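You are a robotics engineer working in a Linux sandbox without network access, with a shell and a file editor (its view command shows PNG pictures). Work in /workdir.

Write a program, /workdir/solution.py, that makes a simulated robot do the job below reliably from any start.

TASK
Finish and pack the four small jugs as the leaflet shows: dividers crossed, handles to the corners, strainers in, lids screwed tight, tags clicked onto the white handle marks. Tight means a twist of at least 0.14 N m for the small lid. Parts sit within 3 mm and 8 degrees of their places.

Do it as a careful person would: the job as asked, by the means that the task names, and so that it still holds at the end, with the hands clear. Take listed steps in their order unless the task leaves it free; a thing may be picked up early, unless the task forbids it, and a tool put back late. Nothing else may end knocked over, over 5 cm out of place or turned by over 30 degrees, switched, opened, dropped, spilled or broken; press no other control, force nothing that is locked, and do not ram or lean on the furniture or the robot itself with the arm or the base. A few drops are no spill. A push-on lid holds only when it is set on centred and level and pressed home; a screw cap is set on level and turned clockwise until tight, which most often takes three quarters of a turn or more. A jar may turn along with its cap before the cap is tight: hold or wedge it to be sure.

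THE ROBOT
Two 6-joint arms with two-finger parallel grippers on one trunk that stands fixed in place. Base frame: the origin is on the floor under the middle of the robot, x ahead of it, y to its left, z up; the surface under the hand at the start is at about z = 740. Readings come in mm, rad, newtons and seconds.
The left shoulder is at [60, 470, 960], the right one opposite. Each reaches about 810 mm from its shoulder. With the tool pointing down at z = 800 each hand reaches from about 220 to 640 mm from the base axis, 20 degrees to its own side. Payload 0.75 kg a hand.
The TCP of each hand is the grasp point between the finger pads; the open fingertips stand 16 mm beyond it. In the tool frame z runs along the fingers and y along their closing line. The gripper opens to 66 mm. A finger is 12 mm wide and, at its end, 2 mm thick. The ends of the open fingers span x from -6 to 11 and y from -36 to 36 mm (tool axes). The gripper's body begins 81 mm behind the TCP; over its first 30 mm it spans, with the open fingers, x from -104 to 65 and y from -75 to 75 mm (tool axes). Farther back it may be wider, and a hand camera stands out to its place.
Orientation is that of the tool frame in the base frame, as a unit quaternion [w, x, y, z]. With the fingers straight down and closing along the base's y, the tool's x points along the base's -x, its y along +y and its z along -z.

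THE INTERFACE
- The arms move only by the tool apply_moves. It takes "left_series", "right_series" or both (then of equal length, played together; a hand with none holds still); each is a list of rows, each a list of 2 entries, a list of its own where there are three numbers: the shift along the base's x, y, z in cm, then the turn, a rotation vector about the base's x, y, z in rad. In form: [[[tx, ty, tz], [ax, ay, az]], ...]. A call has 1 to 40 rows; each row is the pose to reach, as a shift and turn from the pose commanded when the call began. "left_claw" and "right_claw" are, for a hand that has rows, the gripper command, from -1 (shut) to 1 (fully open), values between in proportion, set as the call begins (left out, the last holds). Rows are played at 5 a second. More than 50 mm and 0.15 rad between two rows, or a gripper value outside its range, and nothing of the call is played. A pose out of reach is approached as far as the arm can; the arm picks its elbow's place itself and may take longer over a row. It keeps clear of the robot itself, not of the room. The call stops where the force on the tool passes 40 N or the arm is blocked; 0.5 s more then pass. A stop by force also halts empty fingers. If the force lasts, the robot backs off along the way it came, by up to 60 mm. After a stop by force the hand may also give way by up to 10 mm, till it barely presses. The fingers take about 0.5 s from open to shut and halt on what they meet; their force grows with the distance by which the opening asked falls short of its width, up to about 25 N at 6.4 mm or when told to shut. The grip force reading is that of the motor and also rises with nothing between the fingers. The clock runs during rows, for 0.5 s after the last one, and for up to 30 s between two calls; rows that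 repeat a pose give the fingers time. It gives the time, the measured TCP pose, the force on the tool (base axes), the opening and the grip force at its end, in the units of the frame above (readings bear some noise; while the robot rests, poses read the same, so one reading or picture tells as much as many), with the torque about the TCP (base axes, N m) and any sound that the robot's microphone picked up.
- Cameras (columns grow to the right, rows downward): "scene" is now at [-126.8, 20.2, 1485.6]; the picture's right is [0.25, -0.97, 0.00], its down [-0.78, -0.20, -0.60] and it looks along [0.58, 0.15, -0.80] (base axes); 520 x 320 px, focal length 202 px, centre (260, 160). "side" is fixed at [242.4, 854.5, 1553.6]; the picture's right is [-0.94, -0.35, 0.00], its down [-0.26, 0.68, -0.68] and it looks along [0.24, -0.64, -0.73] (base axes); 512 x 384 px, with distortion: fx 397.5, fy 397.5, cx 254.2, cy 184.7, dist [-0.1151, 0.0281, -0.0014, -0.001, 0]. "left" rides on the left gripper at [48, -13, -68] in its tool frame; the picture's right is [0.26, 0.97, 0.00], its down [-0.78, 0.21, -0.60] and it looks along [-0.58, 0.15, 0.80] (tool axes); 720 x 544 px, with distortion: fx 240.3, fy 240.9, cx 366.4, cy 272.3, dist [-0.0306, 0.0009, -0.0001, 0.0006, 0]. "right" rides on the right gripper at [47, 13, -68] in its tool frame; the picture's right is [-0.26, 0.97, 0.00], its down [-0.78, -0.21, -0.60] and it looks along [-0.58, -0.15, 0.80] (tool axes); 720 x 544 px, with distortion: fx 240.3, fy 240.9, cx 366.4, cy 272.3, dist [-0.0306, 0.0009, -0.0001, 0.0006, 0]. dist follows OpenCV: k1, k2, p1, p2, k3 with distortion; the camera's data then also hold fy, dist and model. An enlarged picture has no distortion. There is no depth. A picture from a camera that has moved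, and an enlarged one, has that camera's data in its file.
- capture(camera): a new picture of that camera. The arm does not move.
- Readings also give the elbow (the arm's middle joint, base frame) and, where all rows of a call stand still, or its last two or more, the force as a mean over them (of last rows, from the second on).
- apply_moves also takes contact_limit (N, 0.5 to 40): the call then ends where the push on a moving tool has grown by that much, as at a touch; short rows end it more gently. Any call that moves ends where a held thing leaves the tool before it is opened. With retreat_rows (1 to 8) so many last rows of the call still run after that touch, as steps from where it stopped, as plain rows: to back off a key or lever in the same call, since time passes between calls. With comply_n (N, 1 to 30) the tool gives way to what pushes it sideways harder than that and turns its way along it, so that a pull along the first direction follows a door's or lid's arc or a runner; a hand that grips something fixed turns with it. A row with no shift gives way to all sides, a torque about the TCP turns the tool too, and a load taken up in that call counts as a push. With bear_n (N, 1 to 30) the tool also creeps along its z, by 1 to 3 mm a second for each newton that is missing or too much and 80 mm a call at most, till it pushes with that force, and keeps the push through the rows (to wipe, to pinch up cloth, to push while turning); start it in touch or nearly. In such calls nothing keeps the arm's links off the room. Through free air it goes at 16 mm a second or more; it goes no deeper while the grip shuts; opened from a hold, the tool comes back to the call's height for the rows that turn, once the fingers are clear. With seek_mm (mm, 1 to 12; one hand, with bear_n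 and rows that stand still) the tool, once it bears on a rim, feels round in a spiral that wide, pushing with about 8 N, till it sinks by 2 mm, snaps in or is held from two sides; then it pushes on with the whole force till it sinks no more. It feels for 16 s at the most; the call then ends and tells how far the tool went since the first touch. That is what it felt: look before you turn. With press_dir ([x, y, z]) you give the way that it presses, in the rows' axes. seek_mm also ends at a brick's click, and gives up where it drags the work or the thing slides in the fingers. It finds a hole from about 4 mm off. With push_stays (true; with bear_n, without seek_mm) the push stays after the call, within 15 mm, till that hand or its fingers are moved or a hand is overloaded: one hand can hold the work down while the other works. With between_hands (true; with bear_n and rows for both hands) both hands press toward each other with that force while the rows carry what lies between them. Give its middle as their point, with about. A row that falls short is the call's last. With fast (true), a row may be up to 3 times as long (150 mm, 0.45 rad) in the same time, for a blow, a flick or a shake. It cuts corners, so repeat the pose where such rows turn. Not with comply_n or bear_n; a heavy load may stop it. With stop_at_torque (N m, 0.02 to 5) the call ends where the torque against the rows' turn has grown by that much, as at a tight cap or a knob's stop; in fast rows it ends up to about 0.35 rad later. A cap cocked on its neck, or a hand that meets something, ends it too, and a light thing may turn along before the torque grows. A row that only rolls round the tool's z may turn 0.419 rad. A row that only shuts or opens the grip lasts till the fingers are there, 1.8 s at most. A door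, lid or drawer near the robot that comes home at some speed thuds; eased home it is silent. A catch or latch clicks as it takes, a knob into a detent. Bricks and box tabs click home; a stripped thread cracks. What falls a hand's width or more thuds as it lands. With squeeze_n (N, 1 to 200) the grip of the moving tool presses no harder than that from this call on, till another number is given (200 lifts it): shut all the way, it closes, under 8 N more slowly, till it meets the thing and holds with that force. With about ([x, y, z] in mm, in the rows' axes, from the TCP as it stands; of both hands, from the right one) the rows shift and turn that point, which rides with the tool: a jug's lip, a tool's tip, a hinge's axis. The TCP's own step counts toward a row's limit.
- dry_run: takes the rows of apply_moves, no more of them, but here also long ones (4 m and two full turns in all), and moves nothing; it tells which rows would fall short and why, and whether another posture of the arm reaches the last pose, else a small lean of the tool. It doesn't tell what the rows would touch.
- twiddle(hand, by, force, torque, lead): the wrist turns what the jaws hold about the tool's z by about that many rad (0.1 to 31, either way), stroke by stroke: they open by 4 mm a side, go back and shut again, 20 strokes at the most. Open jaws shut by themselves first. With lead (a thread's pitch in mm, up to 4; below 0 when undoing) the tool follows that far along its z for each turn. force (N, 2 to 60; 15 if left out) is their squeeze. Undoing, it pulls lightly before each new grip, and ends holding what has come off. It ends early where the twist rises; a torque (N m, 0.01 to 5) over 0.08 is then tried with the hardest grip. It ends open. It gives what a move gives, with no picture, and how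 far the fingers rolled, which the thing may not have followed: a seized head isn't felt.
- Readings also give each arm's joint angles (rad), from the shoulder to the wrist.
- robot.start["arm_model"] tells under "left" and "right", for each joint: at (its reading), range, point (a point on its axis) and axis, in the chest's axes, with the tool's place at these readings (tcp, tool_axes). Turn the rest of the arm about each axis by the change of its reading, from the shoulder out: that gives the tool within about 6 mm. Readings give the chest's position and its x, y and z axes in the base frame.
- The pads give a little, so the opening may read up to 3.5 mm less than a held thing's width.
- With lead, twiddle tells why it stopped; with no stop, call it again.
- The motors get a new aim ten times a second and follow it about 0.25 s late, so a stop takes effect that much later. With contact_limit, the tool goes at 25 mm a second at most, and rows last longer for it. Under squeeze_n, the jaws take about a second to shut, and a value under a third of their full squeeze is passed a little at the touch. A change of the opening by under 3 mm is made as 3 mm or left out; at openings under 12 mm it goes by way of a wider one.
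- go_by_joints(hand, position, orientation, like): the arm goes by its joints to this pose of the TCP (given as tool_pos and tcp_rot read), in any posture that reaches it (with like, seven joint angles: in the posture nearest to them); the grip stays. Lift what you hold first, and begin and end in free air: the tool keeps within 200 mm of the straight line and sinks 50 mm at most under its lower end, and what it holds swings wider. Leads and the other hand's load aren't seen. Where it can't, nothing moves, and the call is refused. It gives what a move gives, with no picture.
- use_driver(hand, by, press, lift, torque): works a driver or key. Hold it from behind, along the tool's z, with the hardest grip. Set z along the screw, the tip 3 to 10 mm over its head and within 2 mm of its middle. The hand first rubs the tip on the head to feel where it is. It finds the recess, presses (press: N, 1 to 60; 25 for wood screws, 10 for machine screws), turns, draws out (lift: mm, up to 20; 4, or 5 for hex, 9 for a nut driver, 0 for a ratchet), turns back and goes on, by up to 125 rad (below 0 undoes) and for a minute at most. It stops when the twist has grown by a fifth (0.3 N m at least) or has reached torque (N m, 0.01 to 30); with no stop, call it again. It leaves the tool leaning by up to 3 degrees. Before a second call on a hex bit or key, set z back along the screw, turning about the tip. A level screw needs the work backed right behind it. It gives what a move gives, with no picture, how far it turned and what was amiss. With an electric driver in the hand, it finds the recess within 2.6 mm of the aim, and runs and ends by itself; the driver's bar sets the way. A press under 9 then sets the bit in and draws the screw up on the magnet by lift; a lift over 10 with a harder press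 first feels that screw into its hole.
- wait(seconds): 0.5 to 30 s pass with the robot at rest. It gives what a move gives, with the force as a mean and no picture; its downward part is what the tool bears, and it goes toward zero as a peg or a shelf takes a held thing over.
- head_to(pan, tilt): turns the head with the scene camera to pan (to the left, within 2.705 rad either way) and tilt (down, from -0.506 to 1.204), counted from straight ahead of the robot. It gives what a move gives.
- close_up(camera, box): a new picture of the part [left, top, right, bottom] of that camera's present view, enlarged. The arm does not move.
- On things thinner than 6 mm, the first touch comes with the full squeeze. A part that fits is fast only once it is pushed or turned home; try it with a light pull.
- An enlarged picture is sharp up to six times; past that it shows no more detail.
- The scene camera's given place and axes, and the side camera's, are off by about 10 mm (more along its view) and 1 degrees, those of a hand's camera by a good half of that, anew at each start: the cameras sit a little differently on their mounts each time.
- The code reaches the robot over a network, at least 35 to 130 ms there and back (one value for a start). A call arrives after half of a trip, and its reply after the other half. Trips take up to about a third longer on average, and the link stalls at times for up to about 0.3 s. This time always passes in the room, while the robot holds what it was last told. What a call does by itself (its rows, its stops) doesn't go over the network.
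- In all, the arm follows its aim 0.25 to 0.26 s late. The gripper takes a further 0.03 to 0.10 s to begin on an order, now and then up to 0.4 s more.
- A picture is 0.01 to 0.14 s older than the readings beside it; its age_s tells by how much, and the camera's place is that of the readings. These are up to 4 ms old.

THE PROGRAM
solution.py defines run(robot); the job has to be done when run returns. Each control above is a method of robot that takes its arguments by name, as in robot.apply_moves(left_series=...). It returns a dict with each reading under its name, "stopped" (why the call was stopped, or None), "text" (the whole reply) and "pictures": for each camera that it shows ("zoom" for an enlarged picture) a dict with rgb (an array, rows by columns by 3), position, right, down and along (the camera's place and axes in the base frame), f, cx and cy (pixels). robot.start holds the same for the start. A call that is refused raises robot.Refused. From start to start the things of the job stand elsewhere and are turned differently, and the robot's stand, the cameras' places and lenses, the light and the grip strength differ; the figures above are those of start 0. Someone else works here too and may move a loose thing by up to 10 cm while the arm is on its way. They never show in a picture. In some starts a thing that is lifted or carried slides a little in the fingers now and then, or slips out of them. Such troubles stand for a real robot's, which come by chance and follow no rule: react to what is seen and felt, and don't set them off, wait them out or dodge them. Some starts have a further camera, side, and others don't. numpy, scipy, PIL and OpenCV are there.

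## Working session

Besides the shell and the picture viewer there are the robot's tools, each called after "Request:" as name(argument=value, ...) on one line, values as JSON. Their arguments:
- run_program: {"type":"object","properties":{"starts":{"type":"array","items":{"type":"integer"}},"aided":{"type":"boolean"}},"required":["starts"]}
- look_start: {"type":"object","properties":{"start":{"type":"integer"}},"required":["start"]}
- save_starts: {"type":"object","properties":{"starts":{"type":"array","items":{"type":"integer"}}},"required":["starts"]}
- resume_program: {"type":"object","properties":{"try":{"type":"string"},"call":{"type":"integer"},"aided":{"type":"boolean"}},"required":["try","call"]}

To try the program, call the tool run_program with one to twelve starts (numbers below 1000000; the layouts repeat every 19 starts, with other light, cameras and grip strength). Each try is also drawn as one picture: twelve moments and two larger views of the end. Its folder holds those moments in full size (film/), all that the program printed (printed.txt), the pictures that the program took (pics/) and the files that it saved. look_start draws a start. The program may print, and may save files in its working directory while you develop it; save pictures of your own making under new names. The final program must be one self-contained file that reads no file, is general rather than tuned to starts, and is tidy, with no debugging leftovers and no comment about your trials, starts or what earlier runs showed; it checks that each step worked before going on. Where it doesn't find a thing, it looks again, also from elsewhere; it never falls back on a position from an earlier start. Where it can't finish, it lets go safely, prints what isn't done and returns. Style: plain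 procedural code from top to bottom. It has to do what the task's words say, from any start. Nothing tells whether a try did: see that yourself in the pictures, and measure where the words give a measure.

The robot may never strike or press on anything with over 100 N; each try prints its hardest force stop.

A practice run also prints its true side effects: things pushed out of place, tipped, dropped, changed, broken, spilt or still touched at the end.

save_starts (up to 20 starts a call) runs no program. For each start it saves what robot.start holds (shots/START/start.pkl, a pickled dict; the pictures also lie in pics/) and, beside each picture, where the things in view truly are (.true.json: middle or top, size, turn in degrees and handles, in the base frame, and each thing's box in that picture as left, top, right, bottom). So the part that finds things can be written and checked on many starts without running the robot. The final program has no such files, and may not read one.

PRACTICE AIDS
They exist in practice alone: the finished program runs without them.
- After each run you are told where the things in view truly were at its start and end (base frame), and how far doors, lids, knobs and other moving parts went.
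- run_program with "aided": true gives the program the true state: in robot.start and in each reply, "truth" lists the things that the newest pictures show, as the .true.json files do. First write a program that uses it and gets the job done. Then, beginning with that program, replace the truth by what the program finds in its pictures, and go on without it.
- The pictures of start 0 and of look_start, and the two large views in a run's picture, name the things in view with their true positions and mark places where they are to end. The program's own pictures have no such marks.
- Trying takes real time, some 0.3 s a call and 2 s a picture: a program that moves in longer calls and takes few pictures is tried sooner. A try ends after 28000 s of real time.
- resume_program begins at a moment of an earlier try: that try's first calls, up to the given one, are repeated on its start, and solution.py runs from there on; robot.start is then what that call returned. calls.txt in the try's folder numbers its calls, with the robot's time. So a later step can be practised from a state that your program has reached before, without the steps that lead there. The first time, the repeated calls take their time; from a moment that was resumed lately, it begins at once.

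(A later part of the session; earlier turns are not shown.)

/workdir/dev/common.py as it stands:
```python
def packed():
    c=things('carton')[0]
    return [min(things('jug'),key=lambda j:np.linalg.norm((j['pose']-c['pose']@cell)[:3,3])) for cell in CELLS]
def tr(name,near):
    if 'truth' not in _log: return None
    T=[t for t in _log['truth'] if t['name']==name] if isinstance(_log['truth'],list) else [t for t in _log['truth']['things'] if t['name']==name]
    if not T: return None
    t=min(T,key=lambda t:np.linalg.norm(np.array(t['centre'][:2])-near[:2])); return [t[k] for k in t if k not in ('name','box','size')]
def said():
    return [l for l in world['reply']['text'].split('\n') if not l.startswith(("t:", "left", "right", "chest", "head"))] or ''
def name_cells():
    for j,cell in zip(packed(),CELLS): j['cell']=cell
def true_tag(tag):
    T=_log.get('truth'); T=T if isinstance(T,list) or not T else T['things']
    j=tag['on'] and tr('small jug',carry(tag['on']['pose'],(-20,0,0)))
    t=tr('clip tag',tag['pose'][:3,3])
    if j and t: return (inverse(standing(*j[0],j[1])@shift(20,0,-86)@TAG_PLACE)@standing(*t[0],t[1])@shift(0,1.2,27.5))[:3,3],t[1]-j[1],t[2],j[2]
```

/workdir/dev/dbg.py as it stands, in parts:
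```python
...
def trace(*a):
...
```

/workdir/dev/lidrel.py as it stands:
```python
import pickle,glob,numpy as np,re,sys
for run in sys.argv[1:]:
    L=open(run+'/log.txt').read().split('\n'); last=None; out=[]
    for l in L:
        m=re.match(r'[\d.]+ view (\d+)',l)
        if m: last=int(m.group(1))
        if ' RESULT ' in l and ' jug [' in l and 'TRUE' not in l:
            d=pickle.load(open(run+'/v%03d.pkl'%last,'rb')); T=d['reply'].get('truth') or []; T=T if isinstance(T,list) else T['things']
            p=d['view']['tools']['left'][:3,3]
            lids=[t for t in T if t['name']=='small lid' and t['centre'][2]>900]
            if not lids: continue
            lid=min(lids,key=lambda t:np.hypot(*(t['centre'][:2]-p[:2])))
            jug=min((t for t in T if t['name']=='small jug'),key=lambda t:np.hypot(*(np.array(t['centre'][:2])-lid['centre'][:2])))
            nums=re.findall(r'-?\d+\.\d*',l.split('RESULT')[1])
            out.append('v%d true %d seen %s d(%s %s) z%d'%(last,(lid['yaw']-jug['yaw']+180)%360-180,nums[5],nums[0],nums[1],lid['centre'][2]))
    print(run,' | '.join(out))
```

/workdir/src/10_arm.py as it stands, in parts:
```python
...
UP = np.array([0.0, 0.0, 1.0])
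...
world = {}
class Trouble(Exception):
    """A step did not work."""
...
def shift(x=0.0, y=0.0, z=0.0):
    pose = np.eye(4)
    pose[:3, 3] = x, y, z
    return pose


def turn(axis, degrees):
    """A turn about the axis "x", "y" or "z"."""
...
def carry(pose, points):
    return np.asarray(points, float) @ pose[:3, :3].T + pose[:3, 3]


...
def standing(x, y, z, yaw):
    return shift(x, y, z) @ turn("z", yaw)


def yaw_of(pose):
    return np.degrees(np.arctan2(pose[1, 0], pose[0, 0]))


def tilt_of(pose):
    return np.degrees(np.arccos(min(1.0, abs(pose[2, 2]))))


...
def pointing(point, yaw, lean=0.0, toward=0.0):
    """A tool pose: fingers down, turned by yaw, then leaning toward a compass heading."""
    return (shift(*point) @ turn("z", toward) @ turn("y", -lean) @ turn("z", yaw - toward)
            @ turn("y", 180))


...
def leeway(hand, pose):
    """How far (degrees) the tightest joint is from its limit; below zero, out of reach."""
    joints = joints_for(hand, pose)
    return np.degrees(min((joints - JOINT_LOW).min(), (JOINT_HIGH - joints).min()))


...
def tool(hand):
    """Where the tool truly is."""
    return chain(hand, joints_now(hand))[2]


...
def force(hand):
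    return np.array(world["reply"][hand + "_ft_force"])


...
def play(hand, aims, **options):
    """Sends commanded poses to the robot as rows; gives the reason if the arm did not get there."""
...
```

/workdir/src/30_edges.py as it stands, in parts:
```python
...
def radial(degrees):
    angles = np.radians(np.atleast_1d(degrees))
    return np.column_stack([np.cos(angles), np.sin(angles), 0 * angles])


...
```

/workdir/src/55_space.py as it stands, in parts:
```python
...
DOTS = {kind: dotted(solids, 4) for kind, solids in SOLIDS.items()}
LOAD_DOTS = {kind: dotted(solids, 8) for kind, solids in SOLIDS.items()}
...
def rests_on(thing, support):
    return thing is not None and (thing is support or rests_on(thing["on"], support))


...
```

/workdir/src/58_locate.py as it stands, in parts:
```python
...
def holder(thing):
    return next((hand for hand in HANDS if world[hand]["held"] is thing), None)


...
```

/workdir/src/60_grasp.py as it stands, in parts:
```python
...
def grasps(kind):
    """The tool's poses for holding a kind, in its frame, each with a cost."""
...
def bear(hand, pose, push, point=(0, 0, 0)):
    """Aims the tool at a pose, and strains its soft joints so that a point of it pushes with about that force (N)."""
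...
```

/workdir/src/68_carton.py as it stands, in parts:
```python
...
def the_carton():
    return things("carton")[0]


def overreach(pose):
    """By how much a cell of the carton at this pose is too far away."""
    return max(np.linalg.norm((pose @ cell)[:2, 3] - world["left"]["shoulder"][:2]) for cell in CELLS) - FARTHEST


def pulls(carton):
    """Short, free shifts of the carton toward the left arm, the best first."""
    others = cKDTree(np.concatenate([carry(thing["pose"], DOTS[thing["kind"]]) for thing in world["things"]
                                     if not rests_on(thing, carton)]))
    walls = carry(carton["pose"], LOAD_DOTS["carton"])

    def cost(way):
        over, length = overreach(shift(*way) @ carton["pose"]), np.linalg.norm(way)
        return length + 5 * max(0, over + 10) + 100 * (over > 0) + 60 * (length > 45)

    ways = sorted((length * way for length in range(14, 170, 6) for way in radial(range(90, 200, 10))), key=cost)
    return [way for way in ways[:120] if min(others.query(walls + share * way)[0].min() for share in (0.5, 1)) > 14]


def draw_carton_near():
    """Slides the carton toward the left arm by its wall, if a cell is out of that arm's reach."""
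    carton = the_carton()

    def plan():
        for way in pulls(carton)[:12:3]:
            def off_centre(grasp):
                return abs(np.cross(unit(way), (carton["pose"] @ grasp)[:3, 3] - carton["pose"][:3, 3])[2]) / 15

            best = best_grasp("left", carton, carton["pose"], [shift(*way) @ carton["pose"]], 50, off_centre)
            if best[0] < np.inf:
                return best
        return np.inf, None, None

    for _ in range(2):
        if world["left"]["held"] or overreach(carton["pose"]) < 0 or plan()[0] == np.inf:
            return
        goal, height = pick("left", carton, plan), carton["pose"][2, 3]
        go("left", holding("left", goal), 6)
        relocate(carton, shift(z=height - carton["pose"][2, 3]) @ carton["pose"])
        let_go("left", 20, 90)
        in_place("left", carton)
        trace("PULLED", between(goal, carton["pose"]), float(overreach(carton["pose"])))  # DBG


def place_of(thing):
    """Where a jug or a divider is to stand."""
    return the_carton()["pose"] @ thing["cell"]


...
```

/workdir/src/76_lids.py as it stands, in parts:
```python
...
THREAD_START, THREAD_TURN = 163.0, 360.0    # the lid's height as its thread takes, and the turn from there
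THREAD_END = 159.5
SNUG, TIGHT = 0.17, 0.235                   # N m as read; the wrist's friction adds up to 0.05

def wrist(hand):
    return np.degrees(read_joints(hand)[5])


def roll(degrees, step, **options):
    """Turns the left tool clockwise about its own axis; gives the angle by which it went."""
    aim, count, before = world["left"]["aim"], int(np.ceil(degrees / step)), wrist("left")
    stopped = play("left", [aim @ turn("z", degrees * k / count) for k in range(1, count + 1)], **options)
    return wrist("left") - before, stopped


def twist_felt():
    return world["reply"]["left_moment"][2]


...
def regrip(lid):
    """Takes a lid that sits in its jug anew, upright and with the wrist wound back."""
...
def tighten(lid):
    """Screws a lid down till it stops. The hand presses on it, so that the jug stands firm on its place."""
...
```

```bash
cd /workdir && ls runs | tail -40 | tr '\n' ' '; ls runs/053_start1 | tr '\n' ' '; cat mk.py | head -60; ls; cat tw.sh
```

```text
042_start0 043_start0 044_start0 045_start0 046_start0 047_start0 047_start3 047_start6 047_start8 048_start8 049_start1 049_start14 049_start15 049_start16 049_start17 049_start18 049_start2 049_start3 049_start4 049_start7 049_start8 049_start9 050_start1 050_start14 050_start15 050_start16 050_start2 050_start4 050_start7 050_start9 051_start1 052_start5 053_start1 053_start14 053_start16 053_start17 053_start18 053_start2 053_start7 053_start9 calls.txt cp_s01.pkl cp_s02.pkl cp_s03.pkl cp_s04.pkl cp_s05.pkl cp_s06.pkl cp_s07.pkl cp_s08.pkl cp_s09.pkl cp_s10.pkl cp_s11.pkl cp_s12.pkl cp_s13.pkl cp_s14.pkl cp_s15.pkl cp_s16.pkl cp_s17.pkl cp_s18.pkl cp_s19.pkl cp_s20.pkl cp_s21.pkl cp_s22.pkl cp_s23.pkl cp_s24.pkl cp_s25.pkl film film.png log.txt pics printed.txt solution.py v001.pkl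 v002.pkl v003.pkl v004.pkl v005.pkl v006.pkl v007.pkl v008.pkl v009.pkl v010.pkl v011.pkl v012.pkl v013.pkl v014.pkl v015.pkl v016.pkl v017.pkl v018.pkl v019.pkl v020.pkl v021.pkl v022.pkl v023.pkl v024.pkl v025.pkl v026.pkl v027.pkl v028.pkl v029.pkl v030.pkl v031.pkl v032.pkl v033.pkl v034.pkl v035.pkl v036.pkl v037.pkl v038.pkl v039.pkl v040.pkl v041.pkl v042.pkl v043.pkl v044.pkl v045.pkl v046.pkl v047.pkl v048.pkl v049.pkl v050.pkl v051.pkl v052.pkl v053.pkl v054.pkl v055.pkl v056.pkl v057.pkl v058.pkl v059.pkl v060.pkl v061.pkl v062.pkl v063.pkl v064.pkl v065.pkl v066.pkl v067.pkl v068.pkl v069.pkl v070.pkl v071.pkl v072.pkl v073.pkl v074.pkl v075.pkl v076.pkl v077.pkl v078.pkl v079.pkl v080.pkl v081.pkl v082.pkl v083.pkl v084.pkl v085.pkl v086.pkl v087.pkl v088.pkl v089.pkl v090.pkl v091.pkl v092.pkl v093.pkl v094.pkl v095.pkl v096.pkl v097.pkl v098.pkl v099.pkl v100.pkl v101.pkl v102.pkl v103.pkl v104.pkl v105.pkl v106.pkl v107.pkl v108.pkl v109.pkl v110.pkl v111.pkl v112.pkl v113.pkl v114.pkl v115.pkl v116.pkl v117.pkl v118.pkl v119.pkl v120.pkl v121.pkl v122.pkl v123.pkl v124.pkl v125.pkl v126.pkl v127.pkl v128.pkl v129.pkl v130.pkl v131.pkl v132.pkl v133.pkl v134.pkl v135.pkl v136.pkl v137.pkl v138.pkl v139.pkl v140.pkl v141.pkl v142.pkl v143.pkl v144.pkl v145.pkl v146.pkl v147.pkl v148.pkl v149.pkl v150.pkl v151.pkl v152.pkl v153.pkl v154.pkl v155.pkl v156.pkl v157.pkl v158.pkl v159.pkl v160.pkl v161.pkl v162.pkl v163.pkl v164.pkl v165.pkl v166.pkl v167.pkl v168.pkl v169.pkl v170.pkl v171.pkl v172.pkl v173.pkl v174.pkl v175.pkl v176.pkl v177.pkl v178.pkl v179.pkl v180.pkl v181.pkl v182.pkl v183.pkl v184.pkl v185.pkl v186.pkl v187.pkl v188.pkl v189.pkl v190.pkl v191.pkl v192.pkl v193.pkl v194.pkl v195.pkl v196.pkl v197.pkl v198.pkl v199.pkl v200.pkl v201.pkl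 v202.pkl v203.pkl v204.pkl v205.pkl v206.pkl v207.pkl v208.pkl v209.pkl v210.pkl v211.pkl v212.pkl v213.pkl v214.pkl v215.pkl v216.pkl v217.pkl v218.pkl v219.pkl v220.pkl v221.pkl v222.pkl v223.pkl v224.pkl v225.pkl v226.pkl v227.pkl v228.pkl v229.pkl v230.pkl v231.pkl v232.pkl v233.pkl v234.pkl v235.pkl v236.pkl v237.pkl v238.pkl v239.pkl v240.pkl v241.pkl v242.pkl v243.pkl v244.pkl v245.pkl v246.pkl v247.pkl v248.pkl v249.pkl v250.pkl v251.pkl v252.pkl v253.pkl v254.pkl v255.pkl v256.pkl v257.pkl v258.pkl v259.pkl v260.pkl #!/usr/bin/env python
"""mk.py main.py [checkpoint.pkl] : dev build;  mk.py final : final build"""
import sys,glob,base64,pickle,re
src=''.join(open(f).read() for f in sorted(glob.glob('src/*.py')))
if sys.argv[1]=='final':
    out=''.join(l for l in src.splitlines(True) if not l.rstrip().endswith('# DBG'))
else:
    out=src+open('dev/dbg.py').read()+open('dev/common.py').read()
    extra=[a for a in sys.argv[2:] if '=' in a]; sys.argv=[a for a in sys.argv if '=' not in a]
    if len(sys.argv)>2:
        b=open(sys.argv[2],'rb').read(); out+='_RESUME=%r\n'%base64.b64encode(b).decode(); print('resume at call',pickle.loads(b)['call'])
    out+=open(sys.argv[1]).read()+''.join(e+'\n' for e in extra)
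compile(out,'solution.py','exec'); open('solution.py','w').write(out); print(len(out.splitlines()),'lines')
dev
lg.sh
lg2.sh
lp.sh
lt.sh
mk.py
mont.py
off.sh
pics
runs
shots
solution.py
src
start0
sv.py
tr.py
tw.sh
#!/bin/bash
for r in "$@"; do echo "== $r"; awk '/ TURN /{ if($3>345) printf "%d:%d ", $3,$5*100; next} / RESULT .* jug \[/ && !/TRUE/{s=$0; sub(/.*RESULT/,"",s); gsub(/[\[\]]/," ",s); split(s,a," "); printf " => short %.1f jug %.1f %.1f %.1f\n",a[6],a[8],a[9],a[13]}' runs/$r/log.txt; done | cut -c1-250
```

```bash
cd /workdir && awk '/^def tighten/,/^def put_lid/' runs/050_start1/solution.py; grep "^SNUG" runs/050_start1/solution.py; ./tw.sh 050_start1 050_start14 053_start1 053_start16; cat dev/full.py; cat dev/common.py; cat dev/dbg.py
```

```text
def tighten(lid):
    """Screws a lid down till it stops. The hand presses on it, so that the jug stands firm on its place."""
    axis, lead = place_of(lid["on"])[:2, 3], np.zeros(2)

    def press(newtons):
        now = tool("left")
        lead[:] = np.clip(lead + 0.5 * (axis - now[:2, 3]), -6, 6)
        bear("left", pointing((*(axis + lead), now[2, 3]), yaw_of(now) + 180), -newtons * UP)

    fresh = holder(lid) and np.hypot(*lid["grasp"][:2, 3]) < 2 and tilt_of(lid["grasp"]) < 2
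    firm, stop_at, snug_at = False, -np.inf, np.inf
    for _ in range(90):
        ahead = THREAD_TURN - lid["turned"]
        if not fresh or wrist("left") > 160 or (ahead < 200 and wrist("left") + ahead > 140 and not firm):
            regrip(lid)
            fresh, firm, lead[:] = True, False, 0
        if ahead > 30 and twist_felt() < SNUG:
            press(7)
            went, _ = roll(min(60, ahead - 25, 166 - wrist("left")), 8, stop_at_torque=0.2)
            firm = False
        else:
            if not firm:
                press(10)
            went, _ = roll(4 if twist_felt() < SNUG else 2, 2)
            firm = True
        lid["turned"] += went
        trace("TURN", float(lid["turned"]), "twist", float(twist_felt()), "Fz", float(force("left")[2]), lid["pose"][:3, 3])  # DBG
        snug_at = min(snug_at, lid["turned"]) if twist_felt() > SNUG else np.inf
        if twist_felt() > TIGHT or (lid["turned"] > snug_at + 20 and twist_felt() > SNUG + 0.04):
            if lid["turned"] > THREAD_TURN - 8 or lid["turned"] < stop_at + 10:
                return
            stop_at, fresh = lid["turned"], False
    raise Trouble("a lid does not get tight")


def put_lid(cell):
SNUG, TIGHT = 0.17, 0.34                    # N m as read; the wrist's friction adds up to 0.05
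== 050_start1
345:6 349:13 352:17 355:16 358:19 360:23 362:24 364:25 366:26 368:28 370:27 371:31 373:40  => short -4.5 jug 0.5 -0.1 -4.9
345:10 348:12 352:20 354:22 356:23 358:22 359:28 362:26 364:28 366:32 367:44  => short 0.2 jug -2.9 1.0 -4.3
345:11 349:17 351:14 355:21 356:25 358:24 360:28 362:25 364:34 366:28 367:36  => short -6.8 jug 1.1 2.1 3.3
== 050_start14
== 053_start1
348:17 350:20 352:19 354:17 356:21 358:25 360:20 361:22 364:21  => short 7.0 jug 1.8 7.5 -12.3
355:24 356:31 358:28  => short 3.1 jug 2.4 7.5 -12.6
346:11 350:21 352:20 354:19 356:23 358:22 359:31  => short 6.6 jug -0.7 1.4 -2.2
355:28 357:24 359:27  => short 3.0 jug -0.5 1.0 -3.3
345:6 349:10 353:16 357:18 358:18 360:20 362:24 364:26 366:28  => short 4.7 jug 2.0 2.8 -5.2
345:10 348:23 350:21 352:17 354:19 356:22 357:28 360:28  => short 5.1 jug 1.4 1.6 -2.4
356:30 358:30 359:36  => short 0.5 jug 1.0 -0.3 -3.2
== 053_start16
345:14 349:15 352:18 354:19 356:21 358:24 360:25 362:32  => short 5.5 jug 1.0 0.9 -6.1
356:30 358:30 360:27  => short 0.8 jug 1.9 1.7 -6.5
345:13 349:12 352:19 354:26 356:22 358:20 360:24 362:26 364:28  => short 3.4 jug -2.6 2.2 -3.1
345:13 349:14 352:15 356:21 358:25 360:27  => short 8.7 jug 0.1 0.4 -3.3
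353:25 355:28 357:24  => short 2.0 jug -0.2 0.1 -3.7
346:7 349:11 353:13 357:20 359:19 361:26 362:27  => short 6.4 jug -2.4 -3.7 -8.6
356:24 358:24 360:28  => short -0.4 jug -2.4 -4.6 -8.0
import traceback as _tb
def report():
    """true state, where the aid gives it"""
    T=_log.get('truth')
    if T: trace('TRUTH',*[(t['name'][-5:],t['centre'],t['yaw'],t['tilt']) for t in (T if isinstance(T,list) else T['things'])])
def run(robot):
    d=begin(robot); to_do=steps(); first=world.get('step',_FIRST if d else 0)
    if d and 'step' not in world and first>=9:
        name_cells()
    for t in world['things']: t.setdefault('from',t['pose'])
    for j in things('jug'):
        if 'cell' in j: j['cell']=min(CELLS,key=lambda c:np.abs(c-j['cell']).sum())
    try:
        for k,(name,*step) in enumerate(to_do):
            if k<first or k in _SKIP: continue
            if k>=_LAST: break
            trace('STEP',k,name,'real %d'%(_time.time()-_log['t0']),'cpu %d'%_time.process_time(),'MB %d'%(__import__('resource').getrusage(0).ru_maxrss/1024))
            attempt(*step); world['step']=k+1; checkpoint('s%02d'%(k+1))
        print('done',int(world['reply']['t']))
    except (Trouble,robot.Refused) as t:
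        print('STOPPED at',k,name,t); trace('STOPPED',_tb.format_exc())
    except Exception:
        print('CRASH at',k,name,_tb.format_exc()[-600:]); trace('CRASH',_tb.format_exc()); return
    leave(); trace('END','real %d'%(_time.time()-_log['t0']),'cpu %d'%_time.process_time(),'MB %d'%(__import__('resource').getrusage(0).ru_maxrss/1024))
import os as _os
_FIRST,_LAST,_SKIP=13,99,()
def packed():
    c=things('carton')[0]
    return [min(things('jug'),key=lambda j:np.linalg.norm((j['pose']-c['pose']@cell)[:3,3])) for cell in CELLS]
def tr(name,near):
    if 'truth' not in _log: return None
    T=[t for t in _log['truth'] if t['name']==name] if isinstance(_log['truth'],list) else [t for t in _log['truth']['things'] if t['name']==name]
    if not T: return None
    t=min(T,key=lambda t:np.linalg.norm(np.array(t['centre'][:2])-near[:2])); return [t[k] for k in t if k not in ('name','box','size')]
def said():
    return [l for l in world['reply']['text'].split('\n') if not l.startswith(("t:", "left", "right", "chest", "head"))] or ''
def name_cells():
    for j,cell in zip(packed(),CELLS): j['cell']=cell
def true_tag(tag):
    T=_log.get('truth'); T=T if isinstance(T,list) or not T else T['things']
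    j=tag['on'] and tr('small jug',carry(tag['on']['pose'],(-20,0,0)))
    t=tr('clip tag',tag['pose'][:3,3])
    if j and t: return (inverse(standing(*j[0],j[1])@shift(20,0,-86)@TAG_PLACE)@standing(*t[0],t[1])@shift(0,1.2,27.5))[:3,3],t[1]-j[1],t[2],j[2]


import pickle as _pickle, time as _time
_log = {"n": 0, "f": None, "t0": _time.time()}
def _fmt(a):
    if isinstance(a, np.ndarray): return np.array2string(a, precision=2, suppress_small=True, max_line_width=250).replace("\n", "")
    if isinstance(a, float): return "%.2f" % a
    return str(a)
def trace(*a):
    if _log.get("off"):
        if _log["off"] == "print": print(*map(_fmt, a))
        return
    if _log["f"] is None: _log["f"] = open("log.txt", "w")
    r = world["reply"]
    if a[0] == "play":
        h = a[1]; _log["calls"] = _log.get("calls", 0) + 1
        extra = [l for l in r["text"].split("\n") if not l.startswith(("t:", "left", "right", "chest", "head", "stops so far"))]
        a = a + ("at", tool(h)[:3, 3], "lag", between(world[h]["aim"], read_pose(h)), "F", r[h + "_ft_force"], "M", r[h + "_moment"], "gap", gap(h), r[h + "_gripper_force"], extra or "")
    _log["f"].write("%.1f " % r.get("t", -1) + " ".join(map(_fmt, a)) + "\n"); _log["f"].flush()
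def keep(view):
    if _log.get("off"): return
    _log["n"] += 1; view["n"] = _log["n"]
    st = {k: world[k] for k in world if k not in ("robot", "reply", "cov")}
    _pickle.dump({"view": dict(view, rgb=cv2.imencode(".png", view["rgb"])[1]), "world": st, "reply": {k: v for k, v in world["reply"].items() if k not in ("pictures", "arm_model")}}, open("v%03d.pkl" % _log["n"], "wb"))
    trace("view", _log["n"], view["camera"])
import faulthandler as _fh
_LIMIT = 6000
def _watch():
    if _log.get("off"): return
    if _time.time() - _log["t0"] > _LIMIT: raise SystemExit("watchdog: total time")
    _fh.dump_traceback_later(600, exit=True)
class _Counted:
    """counts calls, keeps truth"""
    def __init__(s, robot): s._r = robot; s.start = robot.start; s.Refused = robot.Refused
    def __getattr__(s, name):
        f = getattr(s._r, name)
        def call(**kw):
            _watch(); r = f(**kw); _log["call"] = _log.get("call", 0) + 1
            if r.get("truth"): _log["truth"] = r["truth"]
            _log["last"] = r
            return r
        return call
def checkpoint(name):
    if _log.get("off"): return
    st = {k: world[k] for k in world if k not in ("robot", "reply", "cov")}
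    _pickle.dump({"world": st, "call": _log.get("call", 0), "n": _log["n"], "reply": {k: v for k, v in world["reply"].items() if k not in ("pictures", "arm_model")}}, open("cp_%s.pkl" % name, "wb"))
    trace("checkpoint", name, "call", _log.get("call", 0))
def begin(robot):
    """dev entry: set up afresh or from an embedded checkpoint"""
    _watch(); robot = _Counted(robot)
    if _RESUME is None:
        set_up(robot); return None
    import base64
    d = _pickle.loads(base64.b64decode(_RESUME)); world.clear(); world.update(d["world"]); world.update(robot=robot, reply=d["reply"])
    _log["call"] = d["call"]; _log["n"] = d["n"]
    return d
_RESUME = None
```

```bash
cd /workdir && python - <<'E'
import re
p='src/76_lids.py'; s=open(p).read()
s=s.replace("SNUG, TIGHT = 0.17, 0.235                   #","SNUG, TIGHT = 0.17, 0.34                    #")
s=s.replace('''def roll(degrees, step, **options):
    """Turns the left tool clockwise about its own axis; gives the angle by which it went."""
    aim, count, before = world["left"]["aim"], int(np.ceil(degrees / step)), wrist("left")
    stopped = play("left", [aim @ turn("z", degrees * k / count) for k in range(1, count + 1)], **options)
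    return wrist("left") - before, stopped
''','''def roll(degrees, step, aside=(0, 0), **options):
    """Turns the left tool clockwise about its own axis; gives the angle by which it went."""
    aim, count, before = shift(*aside) @ world["left"]["aim"], int(np.ceil(degrees / step)), wrist("left")
    play("left", [aim @ turn("z", degrees * k / count) for k in range(1, count + 1)], **options)
    return wrist("left") - before
''')
a=s.index('def tighten'); b=s.index('def put_lid')
s=s[:a]+'''def tighten(lid):
    """Screws a lid down till it stops.

    The hand presses on it and keeps to the jug's place; at the end the jug's handle is wedged in the carton's corner.
    """
    axis, lead = place_of(lid["on"])[:2, 3], np.zeros(2)

    def steer():
        before = lead.copy()
        lead[:] = np.clip(lead + 0.5 * (axis - tool("left")[:2, 3]), -7, 7)
        return lead - before

    def press(newtons):
        steer()
        bear("left", pointing((*(axis + lead), tool("left")[2, 3]), yaw_of(tool("left")) + 180), -newtons * UP)

    fresh = holder(lid) and np.hypot(*lid["grasp"][:2, 3]) < 2 and tilt_of(lid["grasp"]) < 2
    firm, stop_at, snug_at = False, -np.inf, np.inf
    for _ in range(90):
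        ahead = THREAD_TURN - lid["turned"]
        if not fresh or wrist("left") > 160 or (ahead < 200 and wrist("left") + ahead > 140 and not firm):
            regrip(lid)
            fresh, firm, lead[:] = True, False, 0
        if ahead > 30 and twist_felt() < SNUG:
            press(7)
            lid["turned"] += roll(min(60, ahead - 25, 166 - wrist("left")), 8, stop_at_torque=0.2)
            firm = False
        else:
            if not firm:
                press(10)
            lid["turned"] += roll(4, 2) if twist_felt() < SNUG else roll(2, 2, steer())
            firm = True
        trace("TURN", float(lid["turned"]), "twist", float(twist_felt()), "Fz", float(force("left")[2]), lid["pose"][:2, 3] - axis, lead)  # DBG
        snug_at = min(snug_at, lid["turned"]) if twist_felt() > SNUG else np.inf
        if twist_felt() > TIGHT or (lid["turned"] > snug_at + 20 and twist_felt() > SNUG + 0.04):
            if lid["turned"] > THREAD_TURN - 8 or lid["turned"] < stop_at + 10:
                return
            stop_at, fresh = lid["turned"], False
    raise Trouble("a lid does not get tight")


'''+s[b:]
open(p,'w').write(s)
E
cat dev/off.py; python mk.py dev/full.py runs/053_start1/cp_s13.pkl '_LAST=17'
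```

```text
# offline access to the sources
import glob,pickle,sys,os
os.environ.setdefault('OMP_NUM_THREADS','1'); os.environ.setdefault('OPENBLAS_NUM_THREADS','1')
exec(compile(''.join(open(f).read() for f in sorted(glob.glob('/workdir/src/*.py')))+open('/workdir/dev/dbg.py').read(),'all','exec'))
_log['off']='print'
np.set_printoptions(suppress=True,linewidth=200,precision=2)
class FakeRobot: pass
def fake(start):
    r=FakeRobot(); r.start=pickle.load(open(f'/workdir/shots/{start%19}/start.pkl','rb')); set_up(r)
def old(f):
    p=pickle.load(open(f,'rb')); world['reply']=p['state']
    cam=min(HANDS,key=lambda h:np.linalg.norm(p['position']-p['state'][h+'_tool_pos']))
    return view_of(cam,p)
def loadv(run,n):
    d=pickle.load(open(f'{run}/v{n:03d}.pkl','rb')); world.update(d['world']); world['reply']=d['reply']
    v=d['view']; v['rgb']=cv2.imdecode(v['rgb'],1); return v
resume at call 405
2313 lines
```

Request:
resume_program(try="053_start1", call=405, aided=true)

```text
start 1: the program ran to its end; ended at 1184 s after 407 calls; force stops 0; side effects: none; picture: runs/054_start1/film.png
truly, at the start (base frame, mm): display carton middle [470.0, 215.0, 790.0], turned -89.0 degrees; card divider middle [519.0, -61.0, 785.0], turned -88.0 degrees; card divider middle [606.0, -98.0, 785.0], turned -85.0 degrees; small jug middle [379.0, 427.0, 826.0], turned 9.0 degrees; tea strainer middle [402.0, 40.0, 767.0], turned -102.0 degrees; small jug middle [357.0, 587.0, 826.0], turned 2.0 degrees; tea strainer middle [404.0, -43.0, 767.0], turned -83.0 degrees; small jug middle [560.0, 432.0, 826.0], turned -8.0 degrees; tea strainer middle [400.0, -129.0, 767.0], turned -85.0 degrees; small jug middle [536.0, 600.0, 826.0], turned -38.0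 degrees; tea strainer middle [407.0, -199.0, 767.0], turned -100.0 degrees; small lid middle [311.0, 36.0, 756.0], turned 38.0 degrees; clip tag middle [460.0, -14.0, 780.0], turned -90.0 degrees; small lid middle [311.0, -52.0, 756.0], turned 32.0 degrees; clip tag middle [460.0, -68.0, 780.0], turned -90.0 degrees; small lid middle [312.0, -141.0, 756.0], turned 43.0 degrees
truly, at the end (base frame, mm): display carton middle [458.0, 232.0, 790.0], turned -89.0 degrees; card divider middle [459.0, 231.0, 789.0], turned -90.0 degrees; card divider middle [460.0, 232.0, 789.0], turned 1.0 degrees; small jug middle [389.0, 300.0, 830.0], turned -47.0 degrees; small jug middle [390.0, 165.0, 830.0], turned 46.0 degrees; tea strainer middle [510.0, 286.0, 876.0], turned -157.0 degrees; small jug middle [524.0, 301.0, 830.0], turned -134.0 degrees; tea strainer middle [405.0, 179.0, 876.0], turned 50.0 degrees; small jug middle [528.0, 166.0, 830.0], turned 136.0 degrees; tea strainer middle [402.0, 286.0, 876.0], turned 91.0 degrees; small lid middle [515.0, 292.0, 920.0], turned -134.0 degrees; clip tag middle [460.0, -14.0, 780.0], turned -90.0 degrees; small lid middle [518.0, 175.0, 920.0], turned 136.0 degrees; clip tag middle [460.0, -68.0, 780.0], turned -90.0 degrees; small lid middle [399.0, 174.0, 920.0], turned 46.0 degrees; clip tag middle [460.0, -122.0, 780.0], turned -90.0 degrees
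done 1178
```

```bash
cd /workdir && cat > /tmp/t.py <<'E'
exec(open('/workdir/dev/off.py').read())
for cp in ('s01','s04'):
    d=pickle.load(open(f'runs/053_start18/cp_{cp}.pkl','rb')); world.update(d['world']); world['reply']=d['reply']
    c=the_carton(); print(cp,c['pose'][:3,3],yaw_of(c['pose']),overreach(c['pose']))
    walls=carry(c['pose'],LOAD_DOTS['carton'])
    for t in world['things']:
        if not rests_on(t,c):
            dd=cKDTree(carry(t['pose'],DOTS[t['kind']])).query(walls)[0].min()
            if dd<90: print('  ',t['kind'],t['pose'][:3,3],round(yaw_of(t['pose'])),round(dd,1))
    print(len(pulls(c)))
E
python /tmp/t.py; grep -a "Trouble\|STOPPED" runs/053_start18/printed.txt | head; ls shots/18/pics
```

```text
s01 [496.47 221.03 742.09] 0.7441738037274462 14.448834582305267
   divider [527.97 -44.83 742.93] -87 21.1
   cross divider [599.11 -84.9  743.43] -89 61.7
   jug [618.09 432.05 741.7 ] -10 40.1
   jug [356.69 422.1  740.82] -9 35.9
   lid [314.94  42.57 741.2 ] 38 47.8
   strainer [331.03 136.35 741.98] 0 19.9
   rail [458.89 -90.76 808.11] -89 57.8
   tag [458.78 -10.32 809.45] -91 87.1
0
s04 [490.72 226.86 742.04] 0.42538002876840225 6.402375108040246
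   jug [618.09 432.05 741.7 ] -10 35.0
   jug [356.69 422.1  740.82] -9 28.6
   lid [314.94  42.57 741.2 ] 38 48.3
   strainer [331.03 136.35 741.98] 0 13.8
   rail [458.89 -90.76 808.11] -89 63.9
0
Trouble: the left hand could not take a lid
Trouble: the left hand could not take a lid
Trouble: the left hand could not take a lid
STOPPED at 13 lid 1 three tries have failed
000_left.json
000_left.png
000_left.true.json
000_right.json
000_right.png
000_right.true.json
000_scene.json
000_scene.png
000_scene.true.json
000_side.json
000_side.png
000_side.true.json
```

```bash
cd /workdir && ./tw.sh 054_start1; python dev/lidrel.py runs/054_start1; grep -a " TURN " runs/054_start1/log.txt | awk '$3>350' | cut -c1-120 | head -24
```

```text
== 054_start1
346:14 350:20 352:18 354:24 355:24 358:23 359:28 361:28 363:27 365:33 367:25 369:26 371:30  => short -1.1 jug -0.1 6.3 -10.9
345:12 349:19 350:21 352:23 354:21 356:23 358:26 359:33 361:25 363:32 365:28 366:46  => short -0.0 jug -2.4 1.8 -4.8
345:9 348:14 352:14 356:18 358:24 359:25 361:23 363:25 365:24 367:28 368:46  => short -0.4 jug -0.1 3.1 -1.2
348:20 350:19 351:22 354:25 355:28 357:27 360:23 361:28 362:41  => short 1.1 jug -0.2 1.0 -2.8
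runs/054_start1 v117 true 0 seen -1.09 d(-0.26 0.07) z920 | v137 true 0 seen -0.03 d(-0.01 -0.07) z920 | v156 true 0 seen -0.37 d(-0.2 -0.1) z920 | v175 true 0 seen 1.15 d(-0.24 -0.04) z920
713.8 TURN 350.81 twist 0.20 Fz 3.90 [0.83 2.92] [-1.24 -4.59]
714.6 TURN 352.67 twist 0.18 Fz 2.80 [1.17 3.14] [-2.07 -5.84]
715.3 TURN 354.12 twist 0.24 Fz 4.40 [1.09 3.18] [-3.06 -7.  ]
716.1 TURN 355.89 twist 0.24 Fz 7.00 [1.1  3.22] [-4.01 -7.  ]
716.8 TURN 358.08 twist 0.23 Fz 10.20 [0.82 3.36] [-4.95 -7.  ]
717.6 TURN 359.62 twist 0.29 Fz 9.00 [0.71 3.3 ] [-5.74 -7.  ]
718.4 TURN 361.50 twist 0.28 Fz 10.70 [0.37 3.53] [-6.46 -7.  ]
719.1 TURN 363.72 twist 0.27 Fz 9.70 [0.22 3.77] [-7. -7.]
719.9 TURN 365.57 twist 0.33 Fz 10.50 [0.24 3.91] [-7. -7.]
720.6 TURN 367.69 twist 0.25 Fz 7.20 [0.1  4.93] [-7. -7.]
721.4 TURN 369.45 twist 0.26 Fz 8.00 [0.15 5.05] [-7. -7.]
722.1 TURN 371.18 twist 0.30 Fz 8.90 [0.46 5.62] [-7. -7.]
867.9 TURN 350.58 twist 0.21 Fz 9.60 [0.75 0.93] [-0.66 -5.47]
868.6 TURN 352.46 twist 0.23 Fz 12.50 [0.44 0.65] [-1.47 -5.9 ]
869.6 TURN 354.49 twist 0.21 Fz 13.30 [0.05 0.47] [-2.11 -6.16]
870.5 TURN 356.27 twist 0.23 Fz 7.20 [-0.23  0.29] [-2.55 -6.34]
871.3 TURN 358.15 twist 0.26 Fz 10.10 [-0.37  0.4 ] [-2.85 -6.43]
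872.0 TURN 359.86 twist 0.33 Fz 11.40 [-0.51  0.24] [-3.07 -6.54]
872.8 TURN 361.93 twist 0.25 Fz 8.10 [-0.72  0.39] [-3.2  -6.57]
873.5 TURN 363.54 twist 0.32 Fz 8.30 [-1.1   0.42] [-3.25 -6.68]
874.3 TURN 365.86 twist 0.28 Fz 11.00 [-1.27  0.42] [-3.09 -6.77]
875.0 TURN 366.66 twist 0.46 Fz 6.90 [-1.52  0.81] [-2.84 -6.88]
1014.9 TURN 352.88 twist 0.14 Fz 9.40 [2.2  0.79] [-1.1  -4.78]
1015.9 TURN 356.47 twist 0.18 Fz 8.30 [2.03 0.84] [-1.1  -4.78]
```

View /workdir/shots/18/pics/000_side.png

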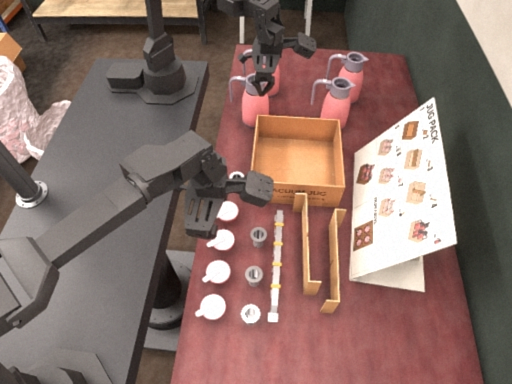

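```bash
cd /workdir && for r in runs/04[6-9]* runs/05*; do awk -v r=$r '/ STEP /{st=$3} / found (carton|jug|lid|strainer|divider|cross|tag|rail)/{ if(st>0) k[st":"$3]++ } END{s=""; for(x in k) s=s" "x"("k[x]")"; if(s!="") print r,s}' $r/log.txt; done | cut -c1-220; grep -h "someone\|Someone\|moved" runs/053_start1/printed.txt | head -3
```

```text
runs/047_start0  16:lid(6)
runs/047_start8  7:jug(12)
runs/050_start14  6:carton(18)
runs/050_start16  13:carton(1)
runs/050_start2  7:jug(1)
runs/050_start7  3:carton(1)
runs/053_start1  6:jug(1)
runs/053_start16  7:jug(1)
runs/053_start2  20:carton(6)
runs/053_start9  8:jug(1)
```

```bash
cd /workdir && for r in 050_start16 050_start7; do grep -a -B6 -A6 " found carton" runs/$r/log.txt | grep -a -v " fit \| search \| play \|view" | tail -7 | cut -c1-200; echo; done
```

```text
63.2 found divider (524 -88 -90: 0.57) (610 -114 -89: 0.37) (608 -74 -89: 0.32)
63.2 found cross divider (610 -114 -89: 0.58) (524 -84 -90: 0.35) (610 -158 -89: 0.34)
63.2 found jug (558 442 -10: 0.58) (642 600 10: 0.55) (416 598 0: 0.41) (700 584 -40: 0.25) (608 636 159: 0.24) (660 646 109: 0.24)
--
919.0 match carton [468.56 228.85 740.16] -0.91 0.00 by [0. 0. 0. 0. 0. 0.] found 0.00 0.17
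919.0 found carton (466 230 0: 0.20) (590 104 0: 0.15) (468 352 0: 0.15) (590 230 0: 0.15) (512 230 0: 0.14)
919.0 match carton [472.45 225.64 739.97] -0.64 0.01 by [ 5.89 -5.21 -0.03 -0.   -0.01  0.36] found 0.97 0.97

61.6 found cross divider (644 -118 -90: 0.63) (532 -108 -89: 0.46) (644 -166 -90: 0.37)
61.6 found jug (536 584 10: 0.51) (402 452 169: 0.46) (576 424 0: 0.43) (378 596 10: 0.42) (448 424 0: 0.23) (528 402 -129: 0.22)
--
260.8 match carton [435.25 221.15 738.89] -2.32 0.00 by [0. 0. 0. 0. 0. 0.] found 0.00 0.41
260.8 found carton (413 217 -1: 0.26) (355 219 -1: 0.20) (311 221 -3: 0.19) (453 215 -1: 0.16) (545 213 -1: 0.12)
260.8 match carton [412.75 216.26 739.56] -2.46 0.05 by [-0.5  -0.89 -0.44 -0.02 -0.05 -0.46] found 1.00 1.00
260.8 route left 4 21.00 [30.0, 26.928373753708048]
```

```bash
cd /workdir && python - <<'E'
p='src/68_carton.py'; s=open(p).read()
a=s.index('def pulls'); b=s.index('def draw_carton_near')
s=s[:a]+'''def pulls(carton):
    """Short, free shifts of the carton toward the left arm, the best first."""
    others = cKDTree(np.concatenate([carry(thing["pose"], DOTS[thing["kind"]]) for thing in world["things"]
                                     if not rests_on(thing, carton)]))
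    walls = carry(carton["pose"], LOAD_DOTS["carton"])

    def free(way):
        return others.query(walls + way, distance_upper_bound=20)[0].min()

    options, least = [], min(6, free(0) - 1)
    for heading in radial(range(70, 220, 10)):
        for length in range(8, 170, 5):
            over, spare = overreach(shift(*length * heading) @ carton["pose"]), free(length * heading)
            if spare < least:
                break
            if over < overreach(carton["pose"]) - 3:
                cost = length + 5 * max(0, over + 10) + 100 * (over > 0) + 60 * (length > 45) + 8 * max(0, 15 - spare)
                options.append((cost, length * heading))
    return [way for _, way in sorted(options, key=lambda option: option[0])]


'''+s[b:]
open(p,'w').write(s)
E
cat > /tmp/t.py <<'E'
exec(open('/workdir/dev/off.py').read())
import time
for run,cp in (('053_start18','s01'),('053_start18','s04'),('053_start2','s01'),('053_start14','s01')):
    d=pickle.load(open(f'runs/{run}/cp_{cp}.pkl','rb')); world.update(d['world']); world['reply']=d['reply']
    c=the_carton(); t=time.time(); P=pulls(c); print(run,cp,c['pose'][:3,3],overreach(c['pose']),len(P),[(w[:2],round(overreach(shift(*w)@c['pose']))) for w in P[:12:3]],time.time()-t)
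# true limit of reach for lid work
for r in range(550,600,4):
    p=standing(60+r,470,744+159.5,0)
    g=[g for g,_ in grasps('lid') if tilt_of(g)<1][0]
    print(r,[round(leeway('left',shift(z=z)@p@g),1) for z in (0,12,20,35,50)])
E
python /tmp/t.py
```

```text
053_start18 s01 [496.47 221.03 742.09] 14.448834582305267 49 [(array([-7.87, 21.61]), -3), (array([-11.5 ,  19.92]), -6), (array([-11.57,  13.79]), -3), (array([-13.79,  11.57]), -3)] 0.06941509246826172
053_start18 s04 [490.72 226.86 742.04] 6.402375108040246 24 [(array([ 0., 13.]), 0), (array([-4.45, 12.22]), -4), (array([-6.5 , 11.26]), -5), (array([-6.13,  5.14]), -2)] 0.07590031623840332
053_start2 s01 [501.18 187.87 739.3 ] 35.413505348488684 119 [(array([-21.5 ,  37.24]), -3), (array([-29.11,  24.43]), -2), (array([-26.5,  45.9]), -12), (array([-30.85,  36.77]), -11)] 0.194504976272583
053_start14 s01 [502.04 204.42 742.81] 27.494358804202307 147 [(array([-35.71,  13.  ]), -9), (array([-37.42,   6.6 ]), -7), (array([-28.58,  16.5 ]), -5), (array([-32.5 ,   5.73]), -3)] 0.161912202835083
550 [np.float64(19.3), np.float64(16.9), np.float64(15.1), np.float64(11.1), np.float64(6.1)]
554 [np.float64(16.9), np.float64(14.2), np.float64(12.3), np.float64(7.9), np.float64(2.1)]
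558 [np.float64(14.2), np.float64(11.3), np.float64(9.1), np.float64(4.1), np.float64(-3.3)]
562 [np.float64(11.3), np.float64(8.1), np.float64(5.6), np.float64(-0.5), np.float64(-15.8)]
566 [np.float64(8.0), np.float64(4.3), np.float64(1.3), np.float64(-7.4), np.float64(-15.8)]
570 [np.float64(4.2), np.float64(-0.4), np.float64(-4.5), np.float64(-15.8), np.float64(-15.8)]
574 [np.float64(-0.6), np.float64(-7.2), np.float64(-15.8), np.float64(-15.8), np.float64(-15.8)]
578 [np.float64(-7.7), np.float64(-15.8), np.float64(-15.8), np.float64(-15.8), np.float64(-15.8)]
582 [np.float64(-15.8), np.float64(-15.8), np.float64(-15.8), np.float64(-15.8), np.float64(-15.8)]
586 [np.float64(-15.8), np.float64(-15.8), np.float64(-15.8), np.float64(-15.8), np.float64(-15.8)]
590 [np.float64(-15.8), np.float64(-15.8), np.float64(-15.8), np.float64(-15.8), np.float64(-15.8)]
594 [np.float64(-15.8), np.float64(-15.8), np.float64(-15.8), np.float64(-15.8), np.float64(-15.8)]
598 [np.float64(-15.8), np.float64(-15.8), np.float64(-15.8), np.float64(-15.8), np.float64(-15.8)]
```

```bash
cd /workdir && sed -i 's/if world\["left"\]\["held"\] or overreach(carton\["pose"\]) < 0 or plan()\[0\] == np.inf:/if world["left"]["held"] or overreach(carton["pose"]) < -5 or plan()[0] == np.inf:/' src/68_carton.py && for r in runs/053*; do echo $r; awk '/ view /{v=$3} / hold tag/{s=$0; sub(/.*tilt/,"",s); printf "v%s:%s |", v, s}' $r/log.txt; echo; done | cut -c1-420
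```

```text
runs/053_start1
v184: 3.57 found 0.89 |v186: 5.86 found 0.92 |v192: 1.47 found 0.85 |v194: 8.68 found 0.84 |v200: 1.61 found 0.91 |v202: 5.20 found 0.90 |v208: 3.73 found 0.96 |v210: 1.51 found 0.92 |v216: 3.52 found 0.92 |v218: 0.72 found 0.95 |v224: 2.09 found 0.83 |v226: 0.42 found 0.77 |v232: 0.49 found 0.58 |v234: 0.28 found 0.57 |
runs/053_start14
v214: 1.76 found 0.50 |v216: 1.30 found 0.90 |v222: 0.74 found 0.88 |v224: 0.15 found 0.93 |v230: 2.31 found 0.95 |v232: 0.22 found 0.95 |v238: 2.87 found 0.86 |v240: 1.15 found 0.87 |v242: 0.46 found 0.87 |v248: 0.64 found 0.88 |v250: 1.86 found 0.92 |v256: 2.42 found 0.78 |v258: 0.20 found 0.87 |v264: 1.04 found 0.60 |v266: 0.38 found 0.64 |
runs/053_start16
v207: 1.74 found 0.71 |v209: 1.54 found 0.98 |v215: 2.06 found 0.94 |v217: 0.35 found 0.92 |v223: 2.38 found 0.93 |v225: 7.78 found 0.81 |v231: 4.01 found 0.95 |v233: 0.92 found 0.93 |v239: 1.16 found 0.67 |v241: 0.43 found 0.68 |v247: 3.05 found 0.78 |v249: 0.24 found 0.90 |v255: 3.65 found 0.94 |v257: 0.57 found 0.97 |
runs/053_start17
v210: 0.36 found 0.49 |v212: 1.21 found 0.92 |v218: 0.75 found 0.92 |v220: 0.24 found 0.95 |v226: 24.31 found 0.51 |v228: 23.92 found 0.77 |v234: 2.56 found 0.90 |v236: 1.49 found 0.93 |v238: 0.60 found 0.88 |v244: 1.28 found 0.62 |v246: 0.66 found 0.66 |v252: 1.18 found 0.79 |v254: 0.21 found 0.92 |v260: 2.84 found 0.92 |v262: 1.98 found 0.89 |
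runs/053_start18

runs/053_start2
v189: 2.52 found 0.96 |v191: 0.24 found 0.94 |v197: 3.63 found 0.69 |v199: 1.05 found 0.70 |v205: 2.49 found 0.90 |v207: 0.14 found 0.94 |v213: 2.96 found 0.87 |v215: 0.79 found 0.84 |v221: 2.69 found 0.89 |v223: 0.90 found 0.94 |v229: 2.41 found 0.77 |v231: 0.22 found 0.84 |v237: 22.44 found 0.63 |v239: 2.43 found 0.56 |v255: 0.79 found 0.55 |v257: 1.13 found 0.57 |v261: 0.70 found 0.32 |v262: 13.49 found 0.57 |v264
runs/053_start7
v197: 1.81 found 0.43 |v199: 0.98 found 0.90 |v205: 1.07 found 0.74 |v207: 1.02 found 0.89 |v213: 0.71 found 0.48 |v215: 0.77 found 0.94 |v221: 3.73 found 0.91 |v223: 0.31 found 0.91 |v229: 1.73 found 0.77 |v231: 0.72 found 0.64 |v237: 2.73 found 0.83 |v239: 0.29 found 0.82 |v245: 2.36 found 0.90 |v247: 0.47 found 0.91 |
runs/053_start9
v181: 1.45 found 0.46 |v183: 0.92 found 0.91 |v189: 0.92 found 0.98 |v191: 0.45 found 0.95 |v197: 0.46 found 0.52 |v199: 0.75 found 0.93 |v205: 3.18 found 0.88 |v207: 0.51 found 0.95 |v213: 2.90 found 0.86 |v215: 0.31 found 0.89 |v219: 2.08 found 0.87 |v225: 2.84 found 0.88 |v227: 0.50 found 0.93 |v233: 1.76 found 0.86 |v235: 0.09 found 0.73 |
```

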